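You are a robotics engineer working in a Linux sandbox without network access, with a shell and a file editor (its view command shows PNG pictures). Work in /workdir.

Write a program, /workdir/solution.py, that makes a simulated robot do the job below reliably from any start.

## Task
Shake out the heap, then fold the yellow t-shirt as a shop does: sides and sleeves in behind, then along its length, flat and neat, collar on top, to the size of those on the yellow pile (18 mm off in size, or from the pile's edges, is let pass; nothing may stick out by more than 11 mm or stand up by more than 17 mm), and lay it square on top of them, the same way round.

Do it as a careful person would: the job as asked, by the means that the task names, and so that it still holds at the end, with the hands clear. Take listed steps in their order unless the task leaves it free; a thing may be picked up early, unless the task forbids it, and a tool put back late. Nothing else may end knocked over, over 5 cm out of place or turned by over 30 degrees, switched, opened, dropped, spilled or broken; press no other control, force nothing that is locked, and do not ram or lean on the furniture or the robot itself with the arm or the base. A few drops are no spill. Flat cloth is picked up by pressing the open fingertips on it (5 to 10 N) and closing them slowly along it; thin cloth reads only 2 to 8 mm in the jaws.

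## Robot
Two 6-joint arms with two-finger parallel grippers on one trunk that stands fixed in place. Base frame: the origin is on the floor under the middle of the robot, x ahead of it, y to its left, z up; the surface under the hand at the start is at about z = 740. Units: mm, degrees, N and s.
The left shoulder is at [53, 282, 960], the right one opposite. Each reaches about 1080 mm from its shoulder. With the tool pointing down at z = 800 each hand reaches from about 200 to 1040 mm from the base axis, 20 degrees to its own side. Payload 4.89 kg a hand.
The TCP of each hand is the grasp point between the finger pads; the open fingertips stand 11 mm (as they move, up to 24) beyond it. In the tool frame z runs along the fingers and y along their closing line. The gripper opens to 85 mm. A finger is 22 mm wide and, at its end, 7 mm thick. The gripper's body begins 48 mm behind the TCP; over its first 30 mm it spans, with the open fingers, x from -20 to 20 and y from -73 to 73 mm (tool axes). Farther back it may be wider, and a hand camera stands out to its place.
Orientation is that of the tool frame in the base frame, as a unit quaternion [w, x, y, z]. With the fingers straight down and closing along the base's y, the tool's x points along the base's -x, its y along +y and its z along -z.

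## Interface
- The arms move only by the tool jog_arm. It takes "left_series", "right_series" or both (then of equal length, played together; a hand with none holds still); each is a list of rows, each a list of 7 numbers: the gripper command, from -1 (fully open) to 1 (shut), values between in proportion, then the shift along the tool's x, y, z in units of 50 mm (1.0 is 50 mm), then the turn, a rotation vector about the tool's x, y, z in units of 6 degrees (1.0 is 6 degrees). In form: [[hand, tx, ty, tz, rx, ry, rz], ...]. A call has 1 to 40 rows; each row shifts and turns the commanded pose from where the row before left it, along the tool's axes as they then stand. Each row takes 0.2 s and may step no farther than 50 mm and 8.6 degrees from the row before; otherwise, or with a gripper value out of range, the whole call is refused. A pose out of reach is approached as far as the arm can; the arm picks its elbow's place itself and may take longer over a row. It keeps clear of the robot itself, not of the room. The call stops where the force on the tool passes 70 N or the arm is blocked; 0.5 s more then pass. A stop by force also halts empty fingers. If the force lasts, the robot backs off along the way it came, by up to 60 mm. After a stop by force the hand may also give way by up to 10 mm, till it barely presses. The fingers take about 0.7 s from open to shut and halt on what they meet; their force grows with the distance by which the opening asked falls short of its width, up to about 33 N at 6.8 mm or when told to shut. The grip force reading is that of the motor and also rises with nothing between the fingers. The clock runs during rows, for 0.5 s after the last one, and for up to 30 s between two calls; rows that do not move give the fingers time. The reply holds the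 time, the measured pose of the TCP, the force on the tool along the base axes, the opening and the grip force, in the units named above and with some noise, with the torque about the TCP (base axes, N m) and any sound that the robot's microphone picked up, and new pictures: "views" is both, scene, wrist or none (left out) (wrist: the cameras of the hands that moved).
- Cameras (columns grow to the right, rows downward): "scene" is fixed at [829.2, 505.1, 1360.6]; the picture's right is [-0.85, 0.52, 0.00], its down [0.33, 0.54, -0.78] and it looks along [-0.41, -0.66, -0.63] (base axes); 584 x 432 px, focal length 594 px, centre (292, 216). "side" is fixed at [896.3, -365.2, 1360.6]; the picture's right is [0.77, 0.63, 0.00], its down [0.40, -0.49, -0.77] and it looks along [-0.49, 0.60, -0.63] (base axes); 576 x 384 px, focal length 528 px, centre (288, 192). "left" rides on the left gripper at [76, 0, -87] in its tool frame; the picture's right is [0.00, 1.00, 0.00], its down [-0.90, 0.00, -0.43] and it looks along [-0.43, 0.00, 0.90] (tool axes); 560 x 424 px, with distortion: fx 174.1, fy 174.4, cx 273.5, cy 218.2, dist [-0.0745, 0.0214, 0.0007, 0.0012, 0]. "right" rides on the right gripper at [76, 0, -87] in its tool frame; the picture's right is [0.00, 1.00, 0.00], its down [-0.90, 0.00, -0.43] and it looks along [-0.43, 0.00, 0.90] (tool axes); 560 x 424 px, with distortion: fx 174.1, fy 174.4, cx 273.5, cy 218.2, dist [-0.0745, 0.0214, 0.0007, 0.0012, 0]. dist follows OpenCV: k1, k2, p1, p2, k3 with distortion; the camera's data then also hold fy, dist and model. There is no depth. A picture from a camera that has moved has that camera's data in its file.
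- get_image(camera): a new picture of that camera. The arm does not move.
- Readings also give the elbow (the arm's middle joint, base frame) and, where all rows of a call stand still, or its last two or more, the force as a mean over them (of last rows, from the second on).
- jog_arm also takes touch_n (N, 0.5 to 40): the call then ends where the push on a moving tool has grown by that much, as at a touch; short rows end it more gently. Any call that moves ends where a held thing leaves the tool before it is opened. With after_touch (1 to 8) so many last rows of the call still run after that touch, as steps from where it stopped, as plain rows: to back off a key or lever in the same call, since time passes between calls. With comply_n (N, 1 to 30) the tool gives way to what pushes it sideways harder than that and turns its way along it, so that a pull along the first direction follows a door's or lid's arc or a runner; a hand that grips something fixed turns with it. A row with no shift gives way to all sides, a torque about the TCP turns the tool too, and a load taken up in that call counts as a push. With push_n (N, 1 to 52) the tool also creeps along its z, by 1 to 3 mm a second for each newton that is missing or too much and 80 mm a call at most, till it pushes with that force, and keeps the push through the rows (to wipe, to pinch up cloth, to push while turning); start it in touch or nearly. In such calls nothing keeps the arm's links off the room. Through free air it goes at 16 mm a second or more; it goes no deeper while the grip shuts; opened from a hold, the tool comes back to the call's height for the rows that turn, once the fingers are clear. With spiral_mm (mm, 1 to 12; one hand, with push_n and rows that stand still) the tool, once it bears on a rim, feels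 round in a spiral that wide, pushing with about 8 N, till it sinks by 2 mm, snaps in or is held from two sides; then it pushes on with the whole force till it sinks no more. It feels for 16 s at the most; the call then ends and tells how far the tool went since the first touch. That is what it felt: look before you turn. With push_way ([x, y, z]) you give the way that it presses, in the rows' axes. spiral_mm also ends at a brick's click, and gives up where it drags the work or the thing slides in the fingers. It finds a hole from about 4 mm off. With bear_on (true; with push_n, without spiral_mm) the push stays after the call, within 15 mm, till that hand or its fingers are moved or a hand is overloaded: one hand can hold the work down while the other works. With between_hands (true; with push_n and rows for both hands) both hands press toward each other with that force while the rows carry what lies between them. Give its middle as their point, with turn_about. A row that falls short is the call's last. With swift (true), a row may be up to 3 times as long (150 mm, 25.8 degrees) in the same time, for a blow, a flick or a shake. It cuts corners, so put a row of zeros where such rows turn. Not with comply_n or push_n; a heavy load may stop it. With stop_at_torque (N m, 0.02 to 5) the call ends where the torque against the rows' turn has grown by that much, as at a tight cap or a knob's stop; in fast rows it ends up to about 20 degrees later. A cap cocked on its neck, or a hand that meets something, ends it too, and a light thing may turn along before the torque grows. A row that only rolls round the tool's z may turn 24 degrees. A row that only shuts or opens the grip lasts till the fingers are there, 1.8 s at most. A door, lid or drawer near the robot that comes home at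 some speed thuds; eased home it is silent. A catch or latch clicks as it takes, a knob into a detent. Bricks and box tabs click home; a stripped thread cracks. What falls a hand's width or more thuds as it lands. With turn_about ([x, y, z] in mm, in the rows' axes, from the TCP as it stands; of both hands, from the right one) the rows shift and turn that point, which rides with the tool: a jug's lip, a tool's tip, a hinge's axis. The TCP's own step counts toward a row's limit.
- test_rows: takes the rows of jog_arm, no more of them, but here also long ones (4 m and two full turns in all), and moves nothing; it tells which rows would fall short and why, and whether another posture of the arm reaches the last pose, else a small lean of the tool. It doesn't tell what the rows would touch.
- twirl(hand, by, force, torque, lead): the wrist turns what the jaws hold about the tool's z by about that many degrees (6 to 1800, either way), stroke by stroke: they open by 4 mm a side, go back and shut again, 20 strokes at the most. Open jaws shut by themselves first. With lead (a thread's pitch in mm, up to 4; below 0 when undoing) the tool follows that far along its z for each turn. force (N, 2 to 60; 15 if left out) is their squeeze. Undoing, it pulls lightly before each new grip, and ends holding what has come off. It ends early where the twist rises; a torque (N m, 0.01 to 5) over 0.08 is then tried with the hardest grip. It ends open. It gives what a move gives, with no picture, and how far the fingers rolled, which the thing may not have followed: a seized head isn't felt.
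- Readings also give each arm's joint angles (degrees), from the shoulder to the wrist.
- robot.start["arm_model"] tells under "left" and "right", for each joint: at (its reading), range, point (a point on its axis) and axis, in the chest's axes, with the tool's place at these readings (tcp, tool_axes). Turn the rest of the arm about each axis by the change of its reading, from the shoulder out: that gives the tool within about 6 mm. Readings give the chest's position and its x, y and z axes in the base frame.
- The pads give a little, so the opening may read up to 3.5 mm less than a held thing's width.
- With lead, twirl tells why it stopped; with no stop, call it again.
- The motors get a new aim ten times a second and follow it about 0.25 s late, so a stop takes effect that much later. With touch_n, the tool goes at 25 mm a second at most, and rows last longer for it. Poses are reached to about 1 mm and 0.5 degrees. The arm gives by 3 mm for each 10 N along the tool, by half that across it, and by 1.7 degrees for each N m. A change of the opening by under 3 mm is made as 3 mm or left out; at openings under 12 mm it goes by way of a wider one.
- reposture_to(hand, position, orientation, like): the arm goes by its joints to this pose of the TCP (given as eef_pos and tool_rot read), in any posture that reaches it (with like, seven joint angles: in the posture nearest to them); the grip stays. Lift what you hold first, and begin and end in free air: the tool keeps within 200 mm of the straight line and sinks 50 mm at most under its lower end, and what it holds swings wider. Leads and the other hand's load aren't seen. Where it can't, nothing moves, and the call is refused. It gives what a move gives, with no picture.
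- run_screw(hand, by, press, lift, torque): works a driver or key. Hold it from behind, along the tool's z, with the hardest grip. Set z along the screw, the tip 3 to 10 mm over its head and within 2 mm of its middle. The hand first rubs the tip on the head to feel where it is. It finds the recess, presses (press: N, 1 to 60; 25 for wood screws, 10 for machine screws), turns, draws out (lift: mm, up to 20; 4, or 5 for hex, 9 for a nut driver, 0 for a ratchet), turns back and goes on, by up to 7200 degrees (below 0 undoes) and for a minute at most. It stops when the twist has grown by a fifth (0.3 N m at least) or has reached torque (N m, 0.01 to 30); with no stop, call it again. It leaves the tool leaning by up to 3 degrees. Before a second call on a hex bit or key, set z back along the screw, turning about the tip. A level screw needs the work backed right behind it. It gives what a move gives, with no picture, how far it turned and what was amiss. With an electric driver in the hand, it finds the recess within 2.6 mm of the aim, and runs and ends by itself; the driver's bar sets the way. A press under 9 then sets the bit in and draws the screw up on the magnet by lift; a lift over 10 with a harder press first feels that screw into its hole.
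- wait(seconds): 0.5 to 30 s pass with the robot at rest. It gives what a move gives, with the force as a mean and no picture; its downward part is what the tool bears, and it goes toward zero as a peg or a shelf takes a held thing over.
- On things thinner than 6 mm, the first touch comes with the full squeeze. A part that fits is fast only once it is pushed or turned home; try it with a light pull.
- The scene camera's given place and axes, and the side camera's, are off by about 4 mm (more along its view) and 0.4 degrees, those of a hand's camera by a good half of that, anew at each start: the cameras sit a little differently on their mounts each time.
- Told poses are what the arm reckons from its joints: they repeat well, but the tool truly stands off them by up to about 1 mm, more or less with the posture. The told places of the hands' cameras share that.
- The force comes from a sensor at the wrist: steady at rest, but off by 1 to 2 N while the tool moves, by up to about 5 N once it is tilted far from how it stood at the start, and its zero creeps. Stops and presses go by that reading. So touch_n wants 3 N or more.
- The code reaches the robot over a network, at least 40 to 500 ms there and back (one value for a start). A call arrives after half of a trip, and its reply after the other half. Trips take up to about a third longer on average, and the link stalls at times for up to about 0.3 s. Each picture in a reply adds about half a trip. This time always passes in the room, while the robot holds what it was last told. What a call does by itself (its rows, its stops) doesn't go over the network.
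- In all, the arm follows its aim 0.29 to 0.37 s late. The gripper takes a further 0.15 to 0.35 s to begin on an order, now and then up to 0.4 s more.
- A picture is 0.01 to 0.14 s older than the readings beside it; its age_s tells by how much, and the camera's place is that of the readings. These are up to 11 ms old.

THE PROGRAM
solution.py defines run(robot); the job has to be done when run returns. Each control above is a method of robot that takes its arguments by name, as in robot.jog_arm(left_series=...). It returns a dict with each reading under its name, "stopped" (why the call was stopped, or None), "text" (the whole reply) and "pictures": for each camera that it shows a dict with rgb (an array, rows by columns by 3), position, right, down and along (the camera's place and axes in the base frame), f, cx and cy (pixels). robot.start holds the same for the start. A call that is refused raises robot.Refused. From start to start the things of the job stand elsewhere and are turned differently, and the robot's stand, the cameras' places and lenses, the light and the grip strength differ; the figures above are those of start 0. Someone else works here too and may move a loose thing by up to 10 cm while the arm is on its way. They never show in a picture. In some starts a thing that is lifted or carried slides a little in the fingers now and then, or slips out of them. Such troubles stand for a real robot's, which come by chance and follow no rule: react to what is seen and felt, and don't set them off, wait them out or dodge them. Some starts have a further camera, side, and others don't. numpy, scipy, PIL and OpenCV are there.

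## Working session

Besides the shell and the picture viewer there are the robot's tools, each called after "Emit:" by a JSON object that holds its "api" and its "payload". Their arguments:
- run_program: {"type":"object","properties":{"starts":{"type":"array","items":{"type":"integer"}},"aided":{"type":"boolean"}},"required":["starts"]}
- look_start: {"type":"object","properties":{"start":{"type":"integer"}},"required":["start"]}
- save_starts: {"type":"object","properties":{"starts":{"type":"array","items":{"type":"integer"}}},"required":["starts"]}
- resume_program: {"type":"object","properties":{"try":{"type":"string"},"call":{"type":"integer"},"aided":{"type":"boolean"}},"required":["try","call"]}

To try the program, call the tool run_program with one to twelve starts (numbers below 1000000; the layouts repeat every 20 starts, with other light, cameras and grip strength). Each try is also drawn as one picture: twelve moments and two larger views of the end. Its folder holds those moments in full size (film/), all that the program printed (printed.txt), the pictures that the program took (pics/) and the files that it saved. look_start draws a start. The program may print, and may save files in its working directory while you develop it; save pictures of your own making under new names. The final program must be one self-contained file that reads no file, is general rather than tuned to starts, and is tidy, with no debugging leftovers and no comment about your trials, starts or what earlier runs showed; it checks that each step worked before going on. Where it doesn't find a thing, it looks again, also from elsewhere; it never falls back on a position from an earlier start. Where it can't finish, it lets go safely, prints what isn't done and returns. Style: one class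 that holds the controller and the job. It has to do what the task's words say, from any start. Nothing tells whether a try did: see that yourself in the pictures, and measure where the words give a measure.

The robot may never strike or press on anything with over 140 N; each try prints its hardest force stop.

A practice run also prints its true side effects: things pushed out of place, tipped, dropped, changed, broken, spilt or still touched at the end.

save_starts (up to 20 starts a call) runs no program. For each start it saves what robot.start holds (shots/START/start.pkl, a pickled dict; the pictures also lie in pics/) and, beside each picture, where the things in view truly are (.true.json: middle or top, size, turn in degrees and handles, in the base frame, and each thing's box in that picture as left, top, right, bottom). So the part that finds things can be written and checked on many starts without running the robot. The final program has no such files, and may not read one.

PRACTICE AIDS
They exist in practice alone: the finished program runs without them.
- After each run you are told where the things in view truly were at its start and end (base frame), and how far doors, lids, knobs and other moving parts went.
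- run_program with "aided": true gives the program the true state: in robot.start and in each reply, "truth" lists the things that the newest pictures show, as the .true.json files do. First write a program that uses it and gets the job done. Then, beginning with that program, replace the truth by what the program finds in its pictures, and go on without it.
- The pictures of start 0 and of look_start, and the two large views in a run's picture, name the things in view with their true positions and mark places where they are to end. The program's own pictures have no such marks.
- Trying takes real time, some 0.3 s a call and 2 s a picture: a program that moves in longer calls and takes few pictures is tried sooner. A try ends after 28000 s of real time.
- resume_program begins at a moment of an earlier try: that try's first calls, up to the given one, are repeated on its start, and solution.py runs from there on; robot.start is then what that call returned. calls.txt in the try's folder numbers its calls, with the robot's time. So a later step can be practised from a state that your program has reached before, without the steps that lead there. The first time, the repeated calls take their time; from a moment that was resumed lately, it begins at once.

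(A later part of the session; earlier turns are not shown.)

```bash
cd /workdir && wc -l src/*.py tools/*.py && sed -n 1,330p src/main.py
```

```text
   53 src/debug.py
  810 src/main.py
   17 tools/chroma.py
   46 tools/dry.py
   25 tools/fake.py
   30 tools/fitcol.py
   27 tools/fitcol2.py
   16 tools/fitcol3.py
   28 tools/fitcol_b.py
   34 tools/geo.py
   52 tools/kin.py
   16 tools/mont.py
   15 tools/off.py
   18 tools/piles.py
   21 tools/seq.py
   14 tools/show.py
 1222 total
"""Shake out a heaped t-shirt, fold it as a shop does and lay it on the pile."""
from types import SimpleNamespace

import cv2
import numpy as np
from scipy.spatial.transform import Rotation

HANDS = ("left", "right")
SIDE = {"left": 1, "right": -1}
OTHER = {"left": "right", "right": "left"}
DOWN = np.diag([-1.0, 1.0, -1.0])

TABLE = 740.0       # height of the table top
TIP = 24.0          # the shut fingertips stand this far beyond the TCP
OPEN = 85.0         # widest opening of the jaws
LEFT_LIMIT = 605.0  # the left wrist keeps to this side of the wall
MOST_ROLL = 160.0   # the last joint turns no farther

# Top-down maps cover this part of the table: first index along x, second along y.
CELL = 2.0
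CORNER = np.array([200.0, -660.0])
GRID = np.stack(np.meshgrid(np.arange(200.0, 1000, CELL), np.arange(-660.0, 680, CELL), indexing="ij"), -1)

# The outline of a wide-open finger in its hand's picture, in focal lengths from the centre.
FINGER_IN_VIEW = np.array([(0.37, 0.6), (0.29, 0.11), (0.46, 0.11), (0.92, 0.37), (2.0, 1.2), (2.0, 2.0)])

# Rough measures of the open shirt, to recognise it by; the folds go by what is seen.
BODY_WIDTH = 355.0
BODY_LENGTH = 475.0
ARMPIT = 270.0


def unit(v):
    return np.asarray(v, float) / np.linalg.norm(v)


def heading(v):
    return float(np.degrees(np.arctan2(v[1], v[0])))


def direction(degrees):
    return np.array([np.cos(np.radians(degrees)), np.sin(np.radians(degrees))])


def left_of(v):
    return np.array([-v[1], v[0]])


def pose(xy, height, roll=0.0, tilt=(0.0, 0.0)):
    """A hand pose: fingertip x, y and height over the table, the roll about the fingers,
    and the tilt (degrees) of the fingers from straight down toward x and toward y."""
    return np.array([xy[0], xy[1], height, roll, tilt[0], tilt[1]], float)


def tool_frame(p):
    """The TCP and the tool's axes at a hand pose."""
    swing = Rotation.from_rotvec([p[5], -p[4], 0.0], degrees=True)
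    axes = (swing * Rotation.from_euler("z", p[3], degrees=True)).as_matrix() @ DOWN
    return np.array([p[0], p[1], TABLE + p[2]]) - TIP * axes[:, 2], axes


def pair(middle, height, span, turn=0.0, pitch=0.0, lean=0.0):
    """Poses of two hands that hold an edge between them, with the pads along that edge.
    Both pitch ahead; the left one may also lean its wrist out of the right arm's way."""
    ahead = direction(turn)
    return {h: pose(np.asarray(middle) + SIDE[h] * span / 2 * left_of(ahead), height, turn - 90 * SIDE[h],
                    pitch * ahead - (h == "left") * lean * left_of(ahead)) for h in HANDS}


def arm_shape(hand, p):
    """The shoulder-to-wrist distance at a hand pose, and the arm as capsules (end, end, radius)."""
    tcp, axes = tool_frame(p)
    x, y, z = axes.T
    base = np.array([60.0, 420.0 * SIDE[hand], 960.0])
    wrist3 = tcp - 242 * z
    out = (wrist3 - base)[:2]
    swing = heading(out) + SIDE[hand] * np.degrees(np.arcsin(min(133 / np.linalg.norm(out), 1)))
    ahead, across = np.r_[direction(swing), 0], np.r_[direction(swing + 90), 0]
    inward = -SIDE[hand] * across
    wrist2 = wrist3 - 100 * unit(np.cross(z, across))
    wrist1 = wrist2 - 127 * inward
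    far, high = (wrist1 - base) @ ahead, wrist1[2] - base[2]
    stretch = np.hypot(far, high)
    rise = np.arctan2(high, far) + np.arccos(np.clip((425**2 + stretch**2 - 392**2) / (850 * stretch), -1, 1))
    elbow = base + 425 * (np.cos(rise) * ahead + [0, 0, np.sin(rise)])
    capsules = [(elbow, wrist1, 42), (wrist1, wrist2, 42), (wrist2, wrist3, 42),
                (base + 138 * inward, elbow + 138 * inward, 55), (elbow + 138 * inward, elbow, 58),
                (wrist3 - 20 * z, tcp - 130 * z, 42), (tcp - 130 * z, tcp - 10 * z, 30),
                (tcp - 55 * z - 45 * y, tcp - 55 * z + 45 * y, 30), (tcp - 100 * z, tcp - 87 * z + 76 * x, 25)]
    return stretch, capsules


def in_reach(hand, p):
    """The pose, with the fingers leaning away from the shoulder or toward it as far as reach needs."""
    p = np.r_[p[:3], np.clip(p[3], -MOST_ROLL, MOST_ROLL), p[4:]]
    outward = unit(p[:2] - [60.0, 420.0 * SIDE[hand]])
    leaning = lambda degrees: p + np.r_[0, 0, 0, 0, degrees * outward]
    stretch = arm_shape(hand, p)[0]
    if 175 <= stretch <= 803:
        return p
    low, high = 0.0, (80.0 - p[4:] @ outward if stretch > 803 else -50.0)
    for _ in range(9):
        middle = (low + high) / 2
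        now = arm_shape(hand, leaning(middle))[0]
        if now <= 803 if stretch > 803 else now >= 175:
            high = middle
        else:
            low = middle
    return leaning(high)


def room_at(poses):
    """How much room (mm) is left at these poses: to the other arm, the wall and the end of reach."""
    shapes = {h: arm_shape(h, poses[h]) for h in HANDS}
    share = np.linspace(0, 1, 12)[:, None]
    spots = {h: np.concatenate([a + share * (b - a) for a, b, _ in shapes[h][1]]) for h in HANDS}
    radii = {h: np.repeat([r for _, _, r in shapes[h][1]], len(share)) for h in HANDS}
    apart = np.linalg.norm(spots["left"][:, None] - spots["right"], axis=2)
    between = (apart - radii["left"][:, None] - radii["right"]).min()
    return min(between - 20, LEFT_LIMIT - spots["left"][:, 1].max(), *(816 - shapes[h][0] for h in HANDS))


def project(camera, points):
    """Where points of the base frame show in a camera's picture."""
    ray = points - np.asarray(camera["position"])
    depth = np.maximum(ray @ np.asarray(camera["along"]), 1.0)
    x, y = ray @ np.asarray(camera["right"]) / depth, ray @ np.asarray(camera["down"]) / depth
    k1, k2, p1, p2, k3 = camera.get("dist", np.zeros(5))
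    r2 = np.minimum(x * x + y * y, 9.0)
    gain = 1 + k1 * r2 + k2 * r2**2 + k3 * r2**3
    x, y = x * gain + 2 * p1 * x * y + p2 * (r2 + 2 * x * x), y * gain + p1 * (r2 + 2 * y * y) + 2 * p2 * x * y
    return camera["f"] * x + camera["cx"], camera.get("fy", camera["f"]) * y + camera["cy"]


def blobs(mask):
    """The connected parts of a map with their holes filled, largest first."""
    mask = cv2.morphologyEx(mask.astype(np.uint8), cv2.MORPH_OPEN, np.ones((3, 3), np.uint8))
    outlines = cv2.findContours(mask, cv2.RETR_EXTERNAL, cv2.CHAIN_APPROX_SIMPLE)[0]
    outlines = sorted((c for c in outlines if cv2.contourArea(c) * CELL**2 > 2500), key=cv2.contourArea, reverse=True)
    return [cv2.drawContours(np.zeros_like(mask), [c], -1, 1, -1) > 0 for c in outlines]


def sample(mask, points):
    """A map's values at points of the table."""
    cell = np.rint((points - CORNER) / CELL).astype(int)
    return mask[np.clip(cell[..., 0], 0, mask.shape[0] - 1), np.clip(cell[..., 1], 0, mask.shape[1] - 1)]


def outermost(points, way, depth=6.0):
    """The middle of the points that lie farthest along a direction."""
    along = points @ way
    best = points[along.argmax()]
    return points[(along > along.max() - depth) & (np.linalg.norm(points - best, axis=1) < 60)].mean(0)


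def edges(points, ahead, low, high):
    """The right and the left edge of an outline, as the median over a stretch along a direction."""
    along, across = points @ ahead, points @ left_of(ahead)
    slices = [across[abs(along - s) <= 2] for s in np.arange(low, high + 1, 4.0)]
    found = [(s.min() - CELL / 2, s.max() + CELL / 2) for s in slices if len(s)]
    if not found:
        raise RuntimeError("an edge of the cloth is not where it should be")
    return np.median(found, axis=0)


def fit_rectangle(points, near):
    """Middle, heading, length and width of a roughly rectangular outline that lies near a heading."""
    turn = near
    for _ in range(3):
        ahead = direction(turn)
        along = points @ ahead
        middle, reach = (along.min() + along.max()) / 2, np.ptp(along)
        back = edges(points, ahead, middle - 0.38 * reach, middle - 0.08 * reach)
        front = edges(points, ahead, middle + 0.02 * reach, middle + 0.32 * reach)
        turn += np.degrees((front - back).mean() / (0.4 * reach))
    ahead = direction(turn)
    along = points @ ahead
    low, high = np.percentile(along, [0.3, 99.7])
    right, left = edges(points, ahead, low + 30, high - 45)
    return SimpleNamespace(middle=(low + high) / 2 * ahead + (right + left) / 2 * left_of(ahead),
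                           turn=turn, length=high - low + CELL, width=left - right)


class ShirtFolder:
    """Moves both arms, looks through the hand cameras and carries out the job."""

    def __init__(self, robot):
        self.robot = robot
        self.state = robot.start
        self.aim = {h: self.measured(h, 0.0) for h in HANDS}
        self.opening = {h: float(self.state[h + "_width"]) for h in HANDS}
        self.holding = set()
        self.wood = {}
        self.pile = None
        self.tray = np.zeros(GRID.shape[:2], bool)
        self.lane = 200.0

    # ---- moving ----

    def frame(self, hand):
        w, x, y, z = self.state[hand + "_tool_rot"]
        return np.array(self.state[hand + "_eef_pos"], float), Rotation.from_quat([x, y, z, w]).as_matrix()

    def measured(self, hand, near_roll):
        """The hand's pose as the robot reads it."""
        tcp, axes = self.frame(hand)
        finger = axes[:, 2]
        tilt = finger[:2] / max(np.linalg.norm(finger[:2]), 1e-9) * np.degrees(np.arccos(np.clip(-finger[2], -1, 1)))
        upright = Rotation.from_rotvec([-tilt[1], tilt[0], 0.0], degrees=True).apply(axes[:, 1])
        roll = (heading(upright) - 90 - near_roll + 180) % 360 - 180 + near_roll
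        tip = tcp + TIP * finger
        return pose(tip, tip[2] - TABLE, roll, tilt)

    def plan(self, legs, step=45.0, turn=8.0):
        """Poses of both hands, row by row, along legs that each give the goal of one hand or both."""
        aim = dict(self.aim)
        path = [{h: in_reach(h, aim[h]) for h in HANDS}]
        for leg in legs:
            start, aim = aim, {**aim, **leg}
            at = lambda share: {h: in_reach(h, start[h] + share * (aim[h] - start[h])) for h in HANDS}
            marks = np.linspace(0, 1, 13)
            coarse = [at(share) for share in marks]
            cost = [max(max(np.linalg.norm(tool_frame(b[h])[0] - tool_frame(a[h])[0]) / step,
                            np.linalg.norm((b[h] - a[h])[3:]) / turn) for h in HANDS) + 1e-6
                    for a, b in zip(coarse, coarse[1:])]
            spent = np.r_[0, np.cumsum(cost)]
            rows = int(np.ceil(spent[-1]))
            path += [at(np.interp(spent[-1] * k / rows, spent, marks)) for k in range(1, rows + 1)]
        return path[1:], aim

    def can_move(self, *legs):
        return min(map(room_at, self.plan(legs)[0])) > 8

    def rows_for(self, path, hands, limit):
        """Rows of jog_arm that take the hands along a path; steps over the limit are divided."""
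        series = {h: [] for h in hands}
        frames = {h: self.frame(h) for h in hands}
        for poses in path:
            steps = {}
            for h in hands:
                (tcp, axes), frames[h] = frames[h], tool_frame(poses[h])
                steps[h] = axes.T @ (frames[h][0] - tcp), Rotation.from_matrix(axes.T @ frames[h][1])
            parts = int(max(max(np.linalg.norm(shift) / 49.5, np.degrees(spin.magnitude()) / 8.5)
                            for shift, spin in steps.values()) / limit) + 1
            for h, (shift, spin) in steps.items():
                share = spin.as_rotvec(degrees=True) / parts
                for k in range(parts):
                    local = Rotation.from_rotvec(-k * share, degrees=True).apply(shift / parts)
                    series[h].append([self.grip_command(h), *(local / 50).tolist(), *(share / 6).tolist()])
        return series

    def grip_command(self, hand):
        return float(np.clip(1 - 2 * self.opening[hand] / OPEN, -1, 1))

    def jog(self, series, **options):
        """One call of the robot; what a hand holds must still be there afterwards."""
        self.state = self.robot.jog_arm(**{h + "_series": rows for h, rows in series.items()}, **options)
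        for h in self.holding:
            if self.state[h + "_width"] < 0.6:
                self.take_up_poses()
                raise RuntimeError(f"the cloth slipped from the {h} hand")

    def take_up_poses(self):
        self.aim = {h: self.measured(h, self.aim[h][3]) for h in HANDS}

    def move(self, *legs, step=45.0, settle=0, let_go=(), **options):
        """Move along the legs and check the arrival. let_go: hands that first open where they stand."""
        path, aim = self.plan(legs, step * (3 if options.get("swift") else 1))
        if min(map(room_at, path)) < min(-20, room_at(self.aim_in_reach()) - 5):
            raise RuntimeError("there is no room for the next move")
        hands = [h for h in HANDS if h in let_go or any(h in leg for leg in legs)]
        self.holding -= set(let_go)
        series = self.rows_for(path + path[-1:] * settle, hands, 3 if options.get("swift") else 1)
        if let_go:
            series = {h: [[self.grip_command(h), 0, 0, 0, 0, 0, 0]] + rows for h, rows in series.items()}
        views = options.pop("views", "none")
        count = len(series[hands[0]])
        for first in range(0, count, 40):
            self.jog({h: rows[first:first + 40] for h, rows in series.items()},
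                     views=views if first + 40 >= count else "none", **options)
            if self.state["stopped"]:
                break
        missed = max(np.linalg.norm(self.frame(h)[0] - tool_frame(path[-1][h])[0]) for h in hands)
        if self.state["stopped"] or missed > 15:
            self.take_up_poses()
            if "touch_n" not in options:
                raise RuntimeError(f"a move ended early ({self.state['stopped'] or 'out of reach'})")
        else:
            self.aim = aim

    def aim_in_reach(self):
        return {h: in_reach(h, self.aim[h]) for h in HANDS}

    def shifted(self, hands, x=0.0, y=0.0, up=0.0):
        return {h: self.aim[h] + [x, y, up, 0, 0, 0] for h in hands}

    def span(self):
        return float(np.linalg.norm((self.aim["left"] - self.aim["right"])[:3]))

    # ---- handling cloth ----

    @staticmethod
    def approach(spots):
        """The legs that bring the fingertips down on spots (poses on the table)."""
        return [{h: p + [0, 0, up, 0, 0, 0] for h, p in spots.items()} for up in (140, 8)]

    def pinch(self, spots, width=40.0, sweep=None, aside=None):
        """Press the open fingertips on the cloth and shut them along it. With sweep (a direction for
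        each hand) the leading finger stays where it is and the other one comes all the way."""
        for h in spots:
            self.opening[h] = width
        above, down = self.approach(spots)
        self.move({**(aside or {}), **above}, down)
        series = {}
        for h in spots:
            slide = np.r_[sweep[h], 0] * (width / 2 - 2) / 4 if sweep else np.array([0.1, 0, 0])
            shift = (self.frame(h)[1].T @ slide / 50).tolist()
            start = self.grip_command(h)
            series[h] = ([[start, 0, 0, 0, 0, 0, 0]] * 2
                         + [[start + (1 - start) * share, *shift, 0, 0, 0] for share in (0.2, 0.4, 0.6, 1.0)]
                         + [[1, 0.002, 0, 0, 0, 0, 0], [1, -0.002, 0, 0, 0, 0, 0]])
            self.opening[h] = 0.0
        self.jog(series, push_n=7)
        self.take_up_poses()
        for h in spots:
            if self.state[h + "_width"] < 0.6:
                raise RuntimeError(f"the {h} hand pinched nothing")
            self.holding.add(h)

    def release(self, hands, *legs, width=38.0, **options):
```

```bash
cd /workdir && sed -n 330,760p src/main.py
```

```text
    def release(self, hands, *legs, width=38.0, **options):
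        """Open the jaws, then move along the legs."""
        for h in hands:
            self.opening[h] = width
        self.move(*legs, let_go=hands, **options)

    def shake(self, hands):
        jerks = [(-30, 45), (40, -45), (-30, 45), (40, -45), (0, 0)]
        self.move(*[self.shifted(hands, x=x, up=up) for x, up in jerks], settle=2, swift=True)

    def stretch(self, most):
        """Draw the hands apart till the cloth between them is taut, and ease off again."""
        along = (self.aim["left"] - self.aim["right"])[:2] / self.span()
        apart = lambda by: {h: self.aim[h] + np.r_[SIDE[h] * by / 2 * along, 0, 0, 0, 0] for h in HANDS}
        self.move(apart(most), touch_n=3)
        if self.state["stopped"]:
            self.move(apart(-16))

    def lay(self, depth, end, turn=0.0):
        """Draw what hangs from both hands out on the table, away from the robot, and let go."""
        span = self.span()
        at = lambda back, up: pair(np.asarray(end) - back * direction(turn), up, span, turn)
        self.move(at(depth + 40, depth + 25), at(depth - 10, depth - 45), at(70, 45), at(0, 10))
        self.release(HANDS, at(-32, 11), at(-40, 80), step=35)

    # ---- seeing ----

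    def top_down(self, hand, height):
        """What a hand's newest picture shows of a level plane: maps of seen, yellow and blue."""
        camera = self.state["pictures"][hand]
        columns, rows = project(camera, np.dstack([GRID, np.full(GRID.shape[:2], TABLE + height)]))
        light = np.log(cv2.GaussianBlur(camera["rgb"].astype(np.float32), (0, 0), 0.6) + 8)
        red, green, blue = np.moveaxis(light, -1, 0)
        free = np.ones(red.shape, np.uint8)
        outline = np.r_[FINGER_IN_VIEW, FINGER_IN_VIEW[::-1] * [-1, 1]] * camera["f"] + [camera["cx"], camera["cy"]]
        cv2.fillPoly(free, [outline.astype(np.int32)], 0)
        layers = np.dstack([2 * green - red - blue, red - blue, free]).astype(np.float32)
        yellowness, warmth, seen = np.moveaxis(
            cv2.remap(layers, columns.astype(np.float32), rows.astype(np.float32), cv2.INTER_LINEAR), -1, 0)
        seen = seen > 0.99
        if hand not in self.wood:
            table = seen & (GRID[..., 0] > 350)
            self.wood[hand] = np.median(yellowness[table]), np.median(warmth[table])
        return (seen, seen & (yellowness - self.wood[hand][0] > 0.23), seen & (warmth - self.wood[hand][1] < -1.0))

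    @staticmethod
    def agreed(views):
        """Where all the views that see a place show cloth or tray, and where they show yellow and blue."""
        seen = np.any([v[0] for v in views], axis=0)
        every = lambda maps: seen & np.all([m | ~v[0] for m, v in zip(maps, views)], axis=0)
        close = lambda m: cv2.morphologyEx(m.astype(np.uint8), cv2.MORPH_CLOSE, np.ones((5, 5), np.uint8)) > 0
        return every([close(v[1] | v[2]) for v in views]), every([v[1] for v in views]), every([v[2] for v in views])

    def look(self, goals, height=6.0, via=()):
        """Look down from these hand poses, between the open fingers."""
        self.opening.update({h: OPEN for h in goals})
        self.move(*via, goals, settle=1, views="wrist")
        return [self.top_down(h, height) for h in goals]

    def shirt_in(self, views):
        """The outline of the loose shirt and of the print on it, or None."""
        filled, yellow, blue = self.agreed(views)
        for part in blobs(filled & ~self.tray):
            if (part & yellow).sum() > 0.4 * part.sum():
                return SimpleNamespace(mask=part, points=GRID[part], blue=part & blue)
        return None

    def find_shirt(self, x=630.0, height=370.0):
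        """Look for the loose shirt with both hands, from other places if need be."""
        for ahead, aside, up in ((0, 0, 0), (-140, 0, 40), (100, 60, 0), (0, -300, 40)):
            views = self.look({h: pose((x + ahead, self.lane + aside + 140 * SIDE[h]), height + up) for h in HANDS})
            shirt = self.shirt_in(views)
            if shirt:
                return shirt
        raise RuntimeError("the shirt is not in sight")

    def find_pile(self):
        """Find the tray, then measure the top shirt on it and tell its collar end by the print."""
        for x, y in ((600, -250), (480, -330), (720, -330), (600, -50)):
            views = self.look({"left": pose((600, y + 480), 360), "right": pose((x, y), 360)}, 14.0)
            filled, yellow, blue = self.agreed(views[1:])
            for part in blobs(filled):
                middle, size, _ = cv2.minAreaRect(GRID[part].astype(np.float32))
                boxy = part.sum() * CELL**2 > 0.85 * size[0] * size[1]
                if boxy and 180 < min(size) and max(size) < 350 and (part & blue).sum() > 0.15 * part.sum():
                    self.tray = cv2.dilate(part.astype(np.uint8), np.ones((9, 9), np.uint8)) > 0
                    self.lane = float(np.clip(GRID[part][:, 1].max() + 285, 185, 230))
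                    self.pile = self.measure_pile(np.array(middle))
                    return
        raise RuntimeError("the pile is not in sight")

    def measure_pile(self, middle):
        """Seen from across the pile, each edge of the top shirt hides the one below it."""
        views = []
        for offset in ((-20, -90), (120, -90), (120, 90), (-20, 90)):
            views += self.look({"right": pose(middle + offset, 190)}, 38.0)
        filled, yellow, blue = self.agreed(views)
        cloth = GRID[yellow & self.tray]
        if len(cloth) < 3000:
            raise RuntimeError("the pile is not in sight")
        hull = cv2.convexHull(np.rint((cloth[:, ::-1] - CORNER[::-1]) / CELL).astype(np.int32))
        top = cv2.fillConvexPoly(np.zeros(filled.shape, np.uint8), hull, 1)
        logo = GRID[blue & (cv2.erode(top, np.ones((9, 9), np.uint8)) > 0)]
        pile = fit_rectangle(GRID[top > 0], heading(GRID[top > 0].mean(0) - logo.mean(0)))
        # The rounded edges lie in shade and are not seen as yellow.
        pile.middle += 3 * direction(pile.turn)
        pile.length += 10
        pile.width += 4
        return pile

    @staticmethod
    def find_body(shirt):
        """Where the body of an open shirt fits the outline best: hem, direction to the collar, fit (0 to 1)."""
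        across, along = np.meshgrid(np.arange(-216.0, 217, 8), np.arange(-40.0, 441, 8))
        margin = np.minimum(BODY_WIDTH / 2 - abs(across), along)
        inside = margin > 6
        outside = (margin < -6) & (along < ARMPIT - 40)
        rim = inside & (margin < 50) & (along < ARMPIT)
        weight = (0.5 * inside / inside.sum() + 0.5 * rim / rim.sum() - outside / outside.sum()).astype(np.float32)
        middle = shirt.points.mean(0)
        steps = np.arange(-400.0, 401, 8)
        best = None
        for turn in range(0, 360, 3):
            up = direction(turn)
            patch = sample(shirt.mask, middle + steps[:, None, None] * up + steps[None, :, None] * left_of(up))
            score = cv2.matchTemplate(patch.astype(np.float32), weight, cv2.TM_CCORR)
            row, column = np.unravel_index(score.argmax(), score.shape)
            if best is None or score.max() > best.fit:
                hem = middle + (steps[row] + 40) * up + (steps[column] + 216) * left_of(up)
                best = SimpleNamespace(fit=float(score.max()), hem=hem, up=up)
        best.corners = []
        for side in (1, -1):
            near = shirt.points[np.linalg.norm(shirt.points - best.hem - side * 150 * left_of(best.up), axis=1) < 150]
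            best.corners.append(outermost(near if len(near) else shirt.points,
                                          unit(side * left_of(best.up) - best.up), 3.0))
        best.face_up = shirt.blue.sum() * CELL**2 > 1500
        return best

    @staticmethod
    def measure_flat(shirt, body):
        """The axis, collar, hem and width of a shirt that lies open, and how far it is from straight."""
        points, ahead = shirt.points, -body.up
        hull = cv2.approxPolyDP(cv2.convexHull(points.astype(np.float32)), 2.0, True)[:, 0]
        chords = [(a, b) for a, b in zip(hull, np.roll(hull, 1, axis=0))
                  if np.linalg.norm(a - b) > 70 and (body.hem - (a + b) / 2) @ ahead > BODY_LENGTH - 130]
        if not chords:
            return None
        collar = np.mean(min(chords, key=lambda c: abs(unit(c[0] - c[1]) @ ahead)), axis=0)
        hem = (points @ ahead).max()
        low, high = (edges(points, ahead, hem - back - 60, hem - back) for back in (170, 50))
        slant = heading(ahead) + np.degrees((high - low).mean() / 120)
        waist = (hem - 140) * ahead + (low + high).mean() / 2 * left_of(ahead)
        ahead = unit(waist - collar)
        across = collar @ left_of(ahead)
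        lengths = [-edges(points, left_of(ahead), across + side - 20, across + side + 20)[0] - collar @ ahead
                   for side in (-130, 0, 130)]
        return SimpleNamespace(collar=collar, ahead=ahead, lengths=np.array(lengths), widths=np.ptp([low, high], axis=1),
                               slant=(slant - heading(ahead) + 180) % 360 - 180)

    # ---- shaking out ----

    def can_pinch(self, spots, aside=None):
        upright = all(np.linalg.norm(in_reach(h, p)[4:] - p[4:]) < 14 for h, p in spots.items())
        turnable = all(-195 < SIDE[h] * p[3] < 110 for h, p in spots.items())
        above, down = self.approach(spots)
        return upright and turnable and self.can_move({**(aside or {}), **above}, down)

    @staticmethod
    def parked(hand):
        return {hand: pose((560, 440) if hand == "left" else (520, -300), 300)}

    def take_tip(self, shirt, ways, hands, keep_other=False):
        """Pinch the end of the cloth that lies farthest along the first direction that a hand can take."""
        for way in ways:
            for hand in hands:
                roll = (heading(way) + 90 + 40 * SIDE[hand]) % 180 - 90 - 40 * SIDE[hand]
                spots = {hand: pose(outermost(shirt.points, way) - 15 * way, 0, roll)}
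                aside = None if keep_other else self.parked(OTHER[hand])
                if self.can_pinch(spots, aside):
                    self.pinch(spots, width=46, aside=aside)
                    return hand
        raise RuntimeError("the shirt is out of reach")

    def trail(self, hand, end):
        """Shake the shirt by one hand and draw it out, so that its lowest corner ends up farthest behind."""
        roll = self.aim[hand][3]
        self.move({**self.shifted([hand], up=160), **self.parked(OTHER[hand])}, {hand: pose((450, 130), 590, roll)})
        self.shake([hand])
        self.move({hand: pose((335, 130), 555, roll)}, {hand: pose(end, 30, roll)})

    @staticmethod
    def ways_behind(shirt, end):
        far = shirt.points[np.linalg.norm(shirt.points - end, axis=1).argmax()]
        return [direction(heading(far - end) + off) for off in (0, 25, -25, 50, -50)]

    def take_by_far_corners(self, shirt):
        """Whatever state the shirt is in, get two corners that lie far apart and lay it out by them."""
        middle = shirt.points.mean(0)
        ways = sorted((direction(a) for a in range(0, 360, 20)), key=lambda w: -((shirt.points - middle) @ w).max())
        hand = self.take_tip(shirt, ways, HANDS)
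        end = np.array([860.0, 130.0])
        self.trail(hand, end)
        self.release([hand], self.shifted([hand], up=120))
        shirt = self.find_shirt()
        self.take_tip(shirt, self.ways_behind(shirt, end), ["right"])
        end = np.array([890.0, self.lane - 225])
        self.trail("right", end)
        shirt = self.shirt_in(self.look({"left": pose((560, 190), 300)}))
        if not shirt:
            raise RuntimeError("the shirt is not in sight")
        self.take_tip(shirt, self.ways_behind(shirt, end), ["left"], keep_other=True)
        self.lift_pair(380, slack=110)
        self.shake(HANDS)
        self.lay(340, (770, self.lane))
        return [self.aim[h][:2] - [40, 0] for h in HANDS]

    def take_edge(self, shirt, ends, flip, inset=22.0, width=40.0):
        """Pinch two points of the outline, if the hands can. With flip they take them so that the shirt
        turns over when it is laid. Tells which hand took the first point."""
        ahead = direction(heading(ends[0] - ends[1]) - 90)
        hands = HANDS if ((shirt.points.mean(0) - ends[0]) @ ahead > 0) == flip else HANDS[::-1]
        points = dict(zip(hands, ends))
        along = unit(points["left"] - points["right"])
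        turn = (heading(along) + 90) % 360 - 180
        for splay in ((0, 0), (0, 20), (20, 0), (20, 20), (0, -20), (0, 35)):
            spots = {}
            for h, lean in zip(HANDS, splay):
                around = shirt.points[np.linalg.norm(shirt.points - points[h], axis=1) < 50]
                spots[h] = pose(points[h] + inset * unit(around.mean(0) - points[h]), 0, turn - 90 * SIDE[h],
                                -SIDE[h] * lean * along)
            if self.can_pinch(spots):
                self.pinch(spots, width)
                return hands[0]
        return None

    def lift_pair(self, height, slack=0.0):
        """Lift what both hands hold till it hangs in front of the robot."""
        span = self.span()
        middle = (self.aim["left"] + self.aim["right"])[:2] / 2
        turn = (heading(self.aim["left"] - self.aim["right"]) + 90) % 360 - 180
        goal = np.array([500.0, self.lane])
        for lag in (2.0, 1.0, 0.5):
            legs = [self.shifted(HANDS, up=70)] + [
                pair(middle + share * (goal - middle), 70 + share**0.6 * (height - 70), span, turn * (1 - share**lag))
                for share in (0.33, 0.67, 1.0)]
            if self.can_move(*legs):
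                break
        self.move(*legs)
        if slack:
            self.stretch(min(slack, 540 - span))

    def lay_sideways(self, hem_hand):
        """Lay out a shirt that is held by a sleeve and a hem corner so that its hem is within reach."""
        self.lift_pair(550, slack=70)
        self.shake(HANDS)
        if hem_hand == "left":
            self.lay(490, (800, self.lane + 40), 15)
        else:
            self.lay(490, (820, self.lane - 10), -20)

    def take_by_trailing_corner(self, shirt, ends):
        """From a shirt laid out by far corners, take the corner that trails and its neighbour."""
        tip = outermost(shirt.points, np.array([-1.0, 0.0]))
        ends = [outermost(shirt.points[np.linalg.norm(shirt.points - e, axis=1) < 120], unit([0.5, SIDE[h]]))
                for h, e in zip(HANDS, ends)]
        end = min(ends, key=lambda e: np.linalg.norm(e - tip))
        sleeve_trails = (ends[0] + ends[1])[0] / 2 - tip[0] > 280
        hem_hand = self.take_edge(shirt, (end, tip) if sleeve_trails else (tip, end), flip=True)
        if not hem_hand:
            raise RuntimeError("the corners are out of reach")
        self.lay_sideways(hem_hand)

    def take_by_hem(self, shirt, body, flip):
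        if not self.take_edge(shirt, body.corners, flip, inset=18, width=33):
            return False
        self.lift_pair(530, slack=50 if self.span() < BODY_WIDTH - 50 else 0)
        if self.wants_shake(body):
            self.shake(HANDS)
        self.lay(465, (822, self.lane))
        return True

    def wants_shake(self, body):
        return body.fit < 0.9

    def take_by_shoulders(self, shirt, body, flip):
        across = (shirt.points - body.hem) @ left_of(body.up)
        ends = [outermost(shirt.points[abs(across - side * 125) < 25], body.up) for side in (1, -1)]
        if not self.take_edge(shirt, ends, flip, inset=16):
            return False
        self.lift_pair(510, slack=50)
        self.shake(HANDS)
        self.lay(440, (800, self.lane))
        return True

    def take_by_side(self, shirt, body, flip):
        sleeves = shirt.points[(shirt.points - body.hem) @ body.up > ARMPIT + 40]
        for corner, side in zip(body.corners, (1, -1)):
            hem_hand = self.take_edge(shirt, (corner, outermost(sleeves, side * left_of(body.up))), flip)
            if hem_hand:
                self.lay_sideways(hem_hand)
                return True
        return False

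    def turn_open_shirt(self, shirt, body):
        """The last laying is by the hem and turns the shirt face down; work toward that."""
        if body.face_up:
            steps = ((self.take_by_hem, True), (self.take_by_shoulders, False), (self.take_by_side, False),
                     (self.take_by_side, True))
        else:
            steps = ((self.take_by_shoulders, True), (self.take_by_side, True), (self.take_by_hem, False),
                     (self.take_by_side, False))
        return any(step(shirt, body, flip) for step, flip in steps)

    def lies_ready(self, body, flat):
        """Face down, flat and straight, with the collar toward the robot, where the hands can fold it."""
        if not flat or body.face_up or body.fit < 0.88:
            return False
        placed = flat.ahead[0] > 0.97 and abs(body.hem[0] - 835) < 50 and abs(body.hem[1] - self.lane) < 50
        return (placed and flat.lengths.min() > BODY_LENGTH - 40 and np.ptp(flat.lengths) < 30
                and flat.widths.min() > BODY_WIDTH - 28 and abs(flat.slant) < 5)

    def shake_out(self):
        """Work the shirt, step by step, from whatever state it is in till it lies ready to be folded."""
        ends = None
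        for _ in range(14):
            shirt = self.find_shirt()
            body = self.find_body(shirt)
            if body.fit > 0.72:
                flat = self.measure_flat(shirt, body)
                if self.lies_ready(body, flat):
                    return shirt, flat
                if self.turn_open_shirt(shirt, body):
                    ends = None
                    continue
            ends = self.take_by_trailing_corner(shirt, ends) if ends else self.take_by_far_corners(shirt)
        raise RuntimeError("the shirt would not lie flat")

    # ---- folding ----

    def arch(self, goals, tilts, height):
        """The legs that carry pinched points over to the goals, the fingers turning to point back."""
        legs = []
        for angle in np.linspace(0, np.pi, 9)[1:]:
            leg = {}
            for h, goal in goals.items():
                start = self.aim[h]
                way = goal - start[:2]
                up = 0.39 * np.linalg.norm(way) * np.sin(angle) + height * min(1, 2 * angle / np.pi)
                leg[h] = pose(start[:2] + way * (1 - np.cos(angle)) / 2, up, start[3],
                              start[4:] * np.cos(angle / 2)**0.5 - unit(way) * tilts[h] * angle / np.pi)
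            legs.append(leg)
        return legs

    def fold_over(self, goals, tilts, height):
        """Carry the pinched edge over to the goals, let go and draw the fingers out beyond it."""
        onward = {h: unit(goals[h] - self.aim[h][:2]) for h in HANDS}
        self.move(*self.arch(goals, tilts, height), step=35)
        self.release(HANDS, {h: self.aim[h] + np.r_[24 * onward[h], 12, 0, 0, 0] for h in HANDS},
                     {h: self.aim[h] + np.r_[36 * onward[h], 100, 0, 0, 0] for h in HANDS}, width=26, step=30)

    def fold_side(self, shirt, flat, side):
        """Fold a side in, with the right hand at the sleeve and the left one at the hem."""
        outward = side * left_of(flat.ahead)
        along, out = (shirt.points - flat.collar) @ flat.ahead, (shirt.points - flat.collar) @ outward
        sleeve = outermost(shirt.points[(along > 90) & (along < 165)], outward, 8.0)
        hem = flat.lengths[1 + side]
        corner = flat.collar + (hem - 28) * flat.ahead + out[abs(along - hem + 32) < 12].max() * outward
        roll = heading(flat.ahead)
        self.pinch({"left": pose(corner - 13 * outward, 0, roll),
                    "right": pose(sleeve - 14 * outward, 0, roll, 15 * flat.ahead * (side > 0))},
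                   width=31, sweep={h: -outward for h in HANDS})
        tilts = {"left": 50, "right": 50 if side > 0 else 20}
        beyond = {"left": 16, "right": 18 if side > 0 else 26}
        goals = {}
        for h in HANDS:
            held = self.aim[h][:2]
            goals[h] = held - outward * (2 * ((held - flat.collar) @ outward - self.pile.width / 2) + beyond[h])
        self.fold_over(goals, tilts, 20)

    def fold_sides(self, shirt, flat):
        self.fold_side(shirt, flat, 1)
        self.fold_side(self.find_shirt(), flat, -1)
        return flat.ahead

    def pinch_end(self, ahead, ends, bite, tilt=0.0):
        """Pinch the far end of the folded shirt at two places (hand: point on that end)."""
        width = bite + 6
        self.pinch({h: pose(ends[h] - (bite - width / 2) * ahead, 0, heading(ahead) - 90 * SIDE[h], -tilt * ahead)
                    for h in HANDS}, width=width, sweep={h: -ahead for h in HANDS})

    def far_end(self, shirt, ahead, inset):
        """Two points on the far end of the outline, this far in from its sides."""
        end = (shirt.points @ ahead).max()
        right, left = edges(shirt.points, ahead, end - 60, end - 25)
        points = {}
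        for h, across in (("left", left - inset), ("right", right + inset)):
            along = -edges(shirt.points, left_of(ahead), across - 10, across + 10)[0]
            points[h] = along * ahead + across * left_of(ahead)
        return points

    def fold_length(self, ahead):
        """Bring the hem over to the shoulders."""
        shirt = self.find_shirt()
        collar = np.percentile(shirt.points @ ahead, 0.1)
        middle = edges(shirt.points, ahead, collar + 50, collar + 200).mean()
        self.pinch_end(ahead, self.far_end(shirt, ahead, 26), 32)
        held = {h: self.aim[h][:2] for h in HANDS}
        along = 2 * (collar + self.pile.length) - np.mean([p @ ahead for p in held.values()])
        self.fold_over({h: along * ahead + (middle + SIDE[h] * self.span() / 2) * left_of(ahead) for h in HANDS},
                       dict.fromkeys(HANDS, 15), 24)

    # ---- stacking ----

    def stack(self, ahead):
        """Take the folded shirt by its fold, let it hang and lay it on the pile, collar on top."""
        shirt = self.find_shirt(x=560, height=260)
        packet = fit_rectangle(shirt.points, heading(ahead))
        ahead = direction(packet.turn)
        self.pinch_end(ahead, self.far_end(shirt, ahead, 27), 36, tilt=6)
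        span = self.span()
        held = (self.aim["left"] + self.aim["right"])[:2] / 2
        off_middle = (held - packet.middle) @ left_of(ahead)
        self.move(*[pair(held - back * ahead, up, span, packet.turn) for back, up in ((10, 55), (90, 185), (100, 300))],
                  step=35)
        pile, way = self.pile, direction(self.pile.turn)
        end = 24 - packet.length / 2
        steps = ((225, 300, 0.6), (212, 255, 0.6), (160, 203, 0.6), (50, 98, 0.8), (0, 60, 1), (-25, 90, 1), (-30, 150, 0.5))
        for pitch, lean in ((25, 0), (25, 15), (18, 25), (10, 25), (0, 25)):
            legs = [pair(pile.middle + (end + along) * way + off_middle * left_of(way), up, span, pile.turn,
                         share * pitch, lean) for along, up, share in steps]
            if self.can_move(*legs):
```

```bash
cd /workdir && sed -n 760,1300p src/main.py; cat src/debug.py
```

```text
            if self.can_move(*legs):
                break
        self.move(legs[0], step=40, settle=2)
        self.move(*legs[1:5], step=25)
        self.release(HANDS, *legs[5:], step=25)

    # ---- the job ----

    def let_go(self):
        """Put down what is still held, on the clear part of the table, and raise the open hands."""
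        self.take_up_poses()
        held = [h for h in self.holding if self.state[h + "_width"] >= 0.6]
        self.holding = set()
        empty = [h for h in HANDS if h not in held]
        if empty:
            self.release(empty, {h: self.aim[h] + [0, 0, max(0, 130 - self.aim[h][2]), 0, 0, 0] for h in empty})
        if len(held) == 2:
            self.move(pair((520, self.lane), max(self.aim["left"][2], 200), self.span()),
                      pair((740, self.lane), 40, self.span()))
        elif held:
            hand = held[0]
            self.move({**self.parked(OTHER[hand]), hand: pose((520, 160), max(self.aim[hand][2], 300), self.aim[hand][3])},
                      {hand: pose((740, 200), 40, self.aim[hand][3])})
        if held:
            self.release(held, self.shifted(held, up=120))

    def attempt(self):
        if not self.pile:
            self.find_pile()
        ahead = self.fold_sides(*self.shake_out())
        self.fold_length(ahead)
        self.stack(ahead)
        self.move(self.parked("left"))
        self.measure_pile(self.pile.middle)

    def work(self):
        """Do the job; after a setback let go safely and begin again from how the shirt then lies."""
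        for _ in range(6):
            try:
                return self.attempt()
            except (RuntimeError, self.robot.Refused) as setback:
                print(f"Setback: {setback}.")
            try:
                self.let_go()
            except (RuntimeError, self.robot.Refused) as setback:
                print(f"Setback while letting go: {setback}.")
        print("Not done: the shirt does not lie folded on the pile.")


def run(robot):
    ShirtFolder(robot).work()


# ======== development only ========
import functools, time, traceback, pickle
T0 = time.time()
def _truth(self):
    for t in self.state.get("truth") or []:
        if t["name"] == "yellow t-shirt":
            return {k: t[k] for k in ("own_corners", "neck", "top_z", "lies_open")}
def _fmt(v):
    if isinstance(v, SimpleNamespace):
        return {k: _fmt(x) for k, x in vars(v).items() if not (isinstance(x, np.ndarray) and x.size > 12)}
    if isinstance(v, np.ndarray): return v.round(2 if abs(v).max() <= 1 else 0).tolist() if v.size < 13 else "arr"
    if isinstance(v, (float, np.floating)): return round(float(v), 2)
    if isinstance(v, (list, tuple)): return [_fmt(x) for x in v]
    if isinstance(v, dict): return {k: _fmt(x) for k, x in v.items()}
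    return v if not isinstance(v, np.bool_) else bool(v)
CALLS = [0]
CAP = 330
def _wrap(name, before=True, after=True, truth=False):
    f = ShirtFolder.__dict__[name]
    static = isinstance(f, staticmethod)
    g = f.__func__ if static else f
    def w(self, *a, **k):
        if before: print(f"[{time.time()-T0:5.0f} t={self.state['t']:.0f} c{CALLS[0]}] > {name}", _fmt([x for x in a if not isinstance(x, SimpleNamespace)]), flush=True)
        r = g(*a, **k) if static else g(self, *a, **k)
        if after: print(f"[{time.time()-T0:5.0f} t={self.state['t']:.0f} c{CALLS[0]}] < {name}", _fmt(r), "w", self.state["left_width"], self.state["right_width"],
                        "aim", _fmt(self.aim["left"][:3]), _fmt(self.aim["right"][:3]), _truth(self) if truth else "", flush=True)
        return r
    setattr(ShirtFolder, name, w)
_jog = ShirtFolder.jog
def jog(self, series, **o):
    CALLS[0] += 1
    if self.state["t"] > CAP: raise TimeoutError("dev cap")
    try:
        _jog(self, series, **o)
    finally:
        if self.state["stopped"] or "out of reach" in self.state["text"]:
            print("   STOP c%d" % CALLS[0], self.state["stopped"], [l for l in self.state["text"].split("\n") if "reach" in l], self.state["left_wrist_force"], self.state["right_wrist_force"], flush=True)
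ShirtFolder.jog = jog
for n in ("take_by_far_corners", "take_by_side", "take_by_hem", "swap_hands", "trail", "fold_sides", "fold_edge", "fold_length", "stack"):
    if hasattr(ShirtFolder, n): _wrap(n, after=False)
for n in ("pinch", "stretch", "find_body", "measure_pile", "lies_ready"):
    _wrap(n, before=False)
_wrap("find_shirt", before=False, truth=True)

def run(robot):
    try:
        ShirtFolder(robot).work()
    except TimeoutError as e:
        print("CAP", e)
    except Exception:
        traceback.print_exc()
```

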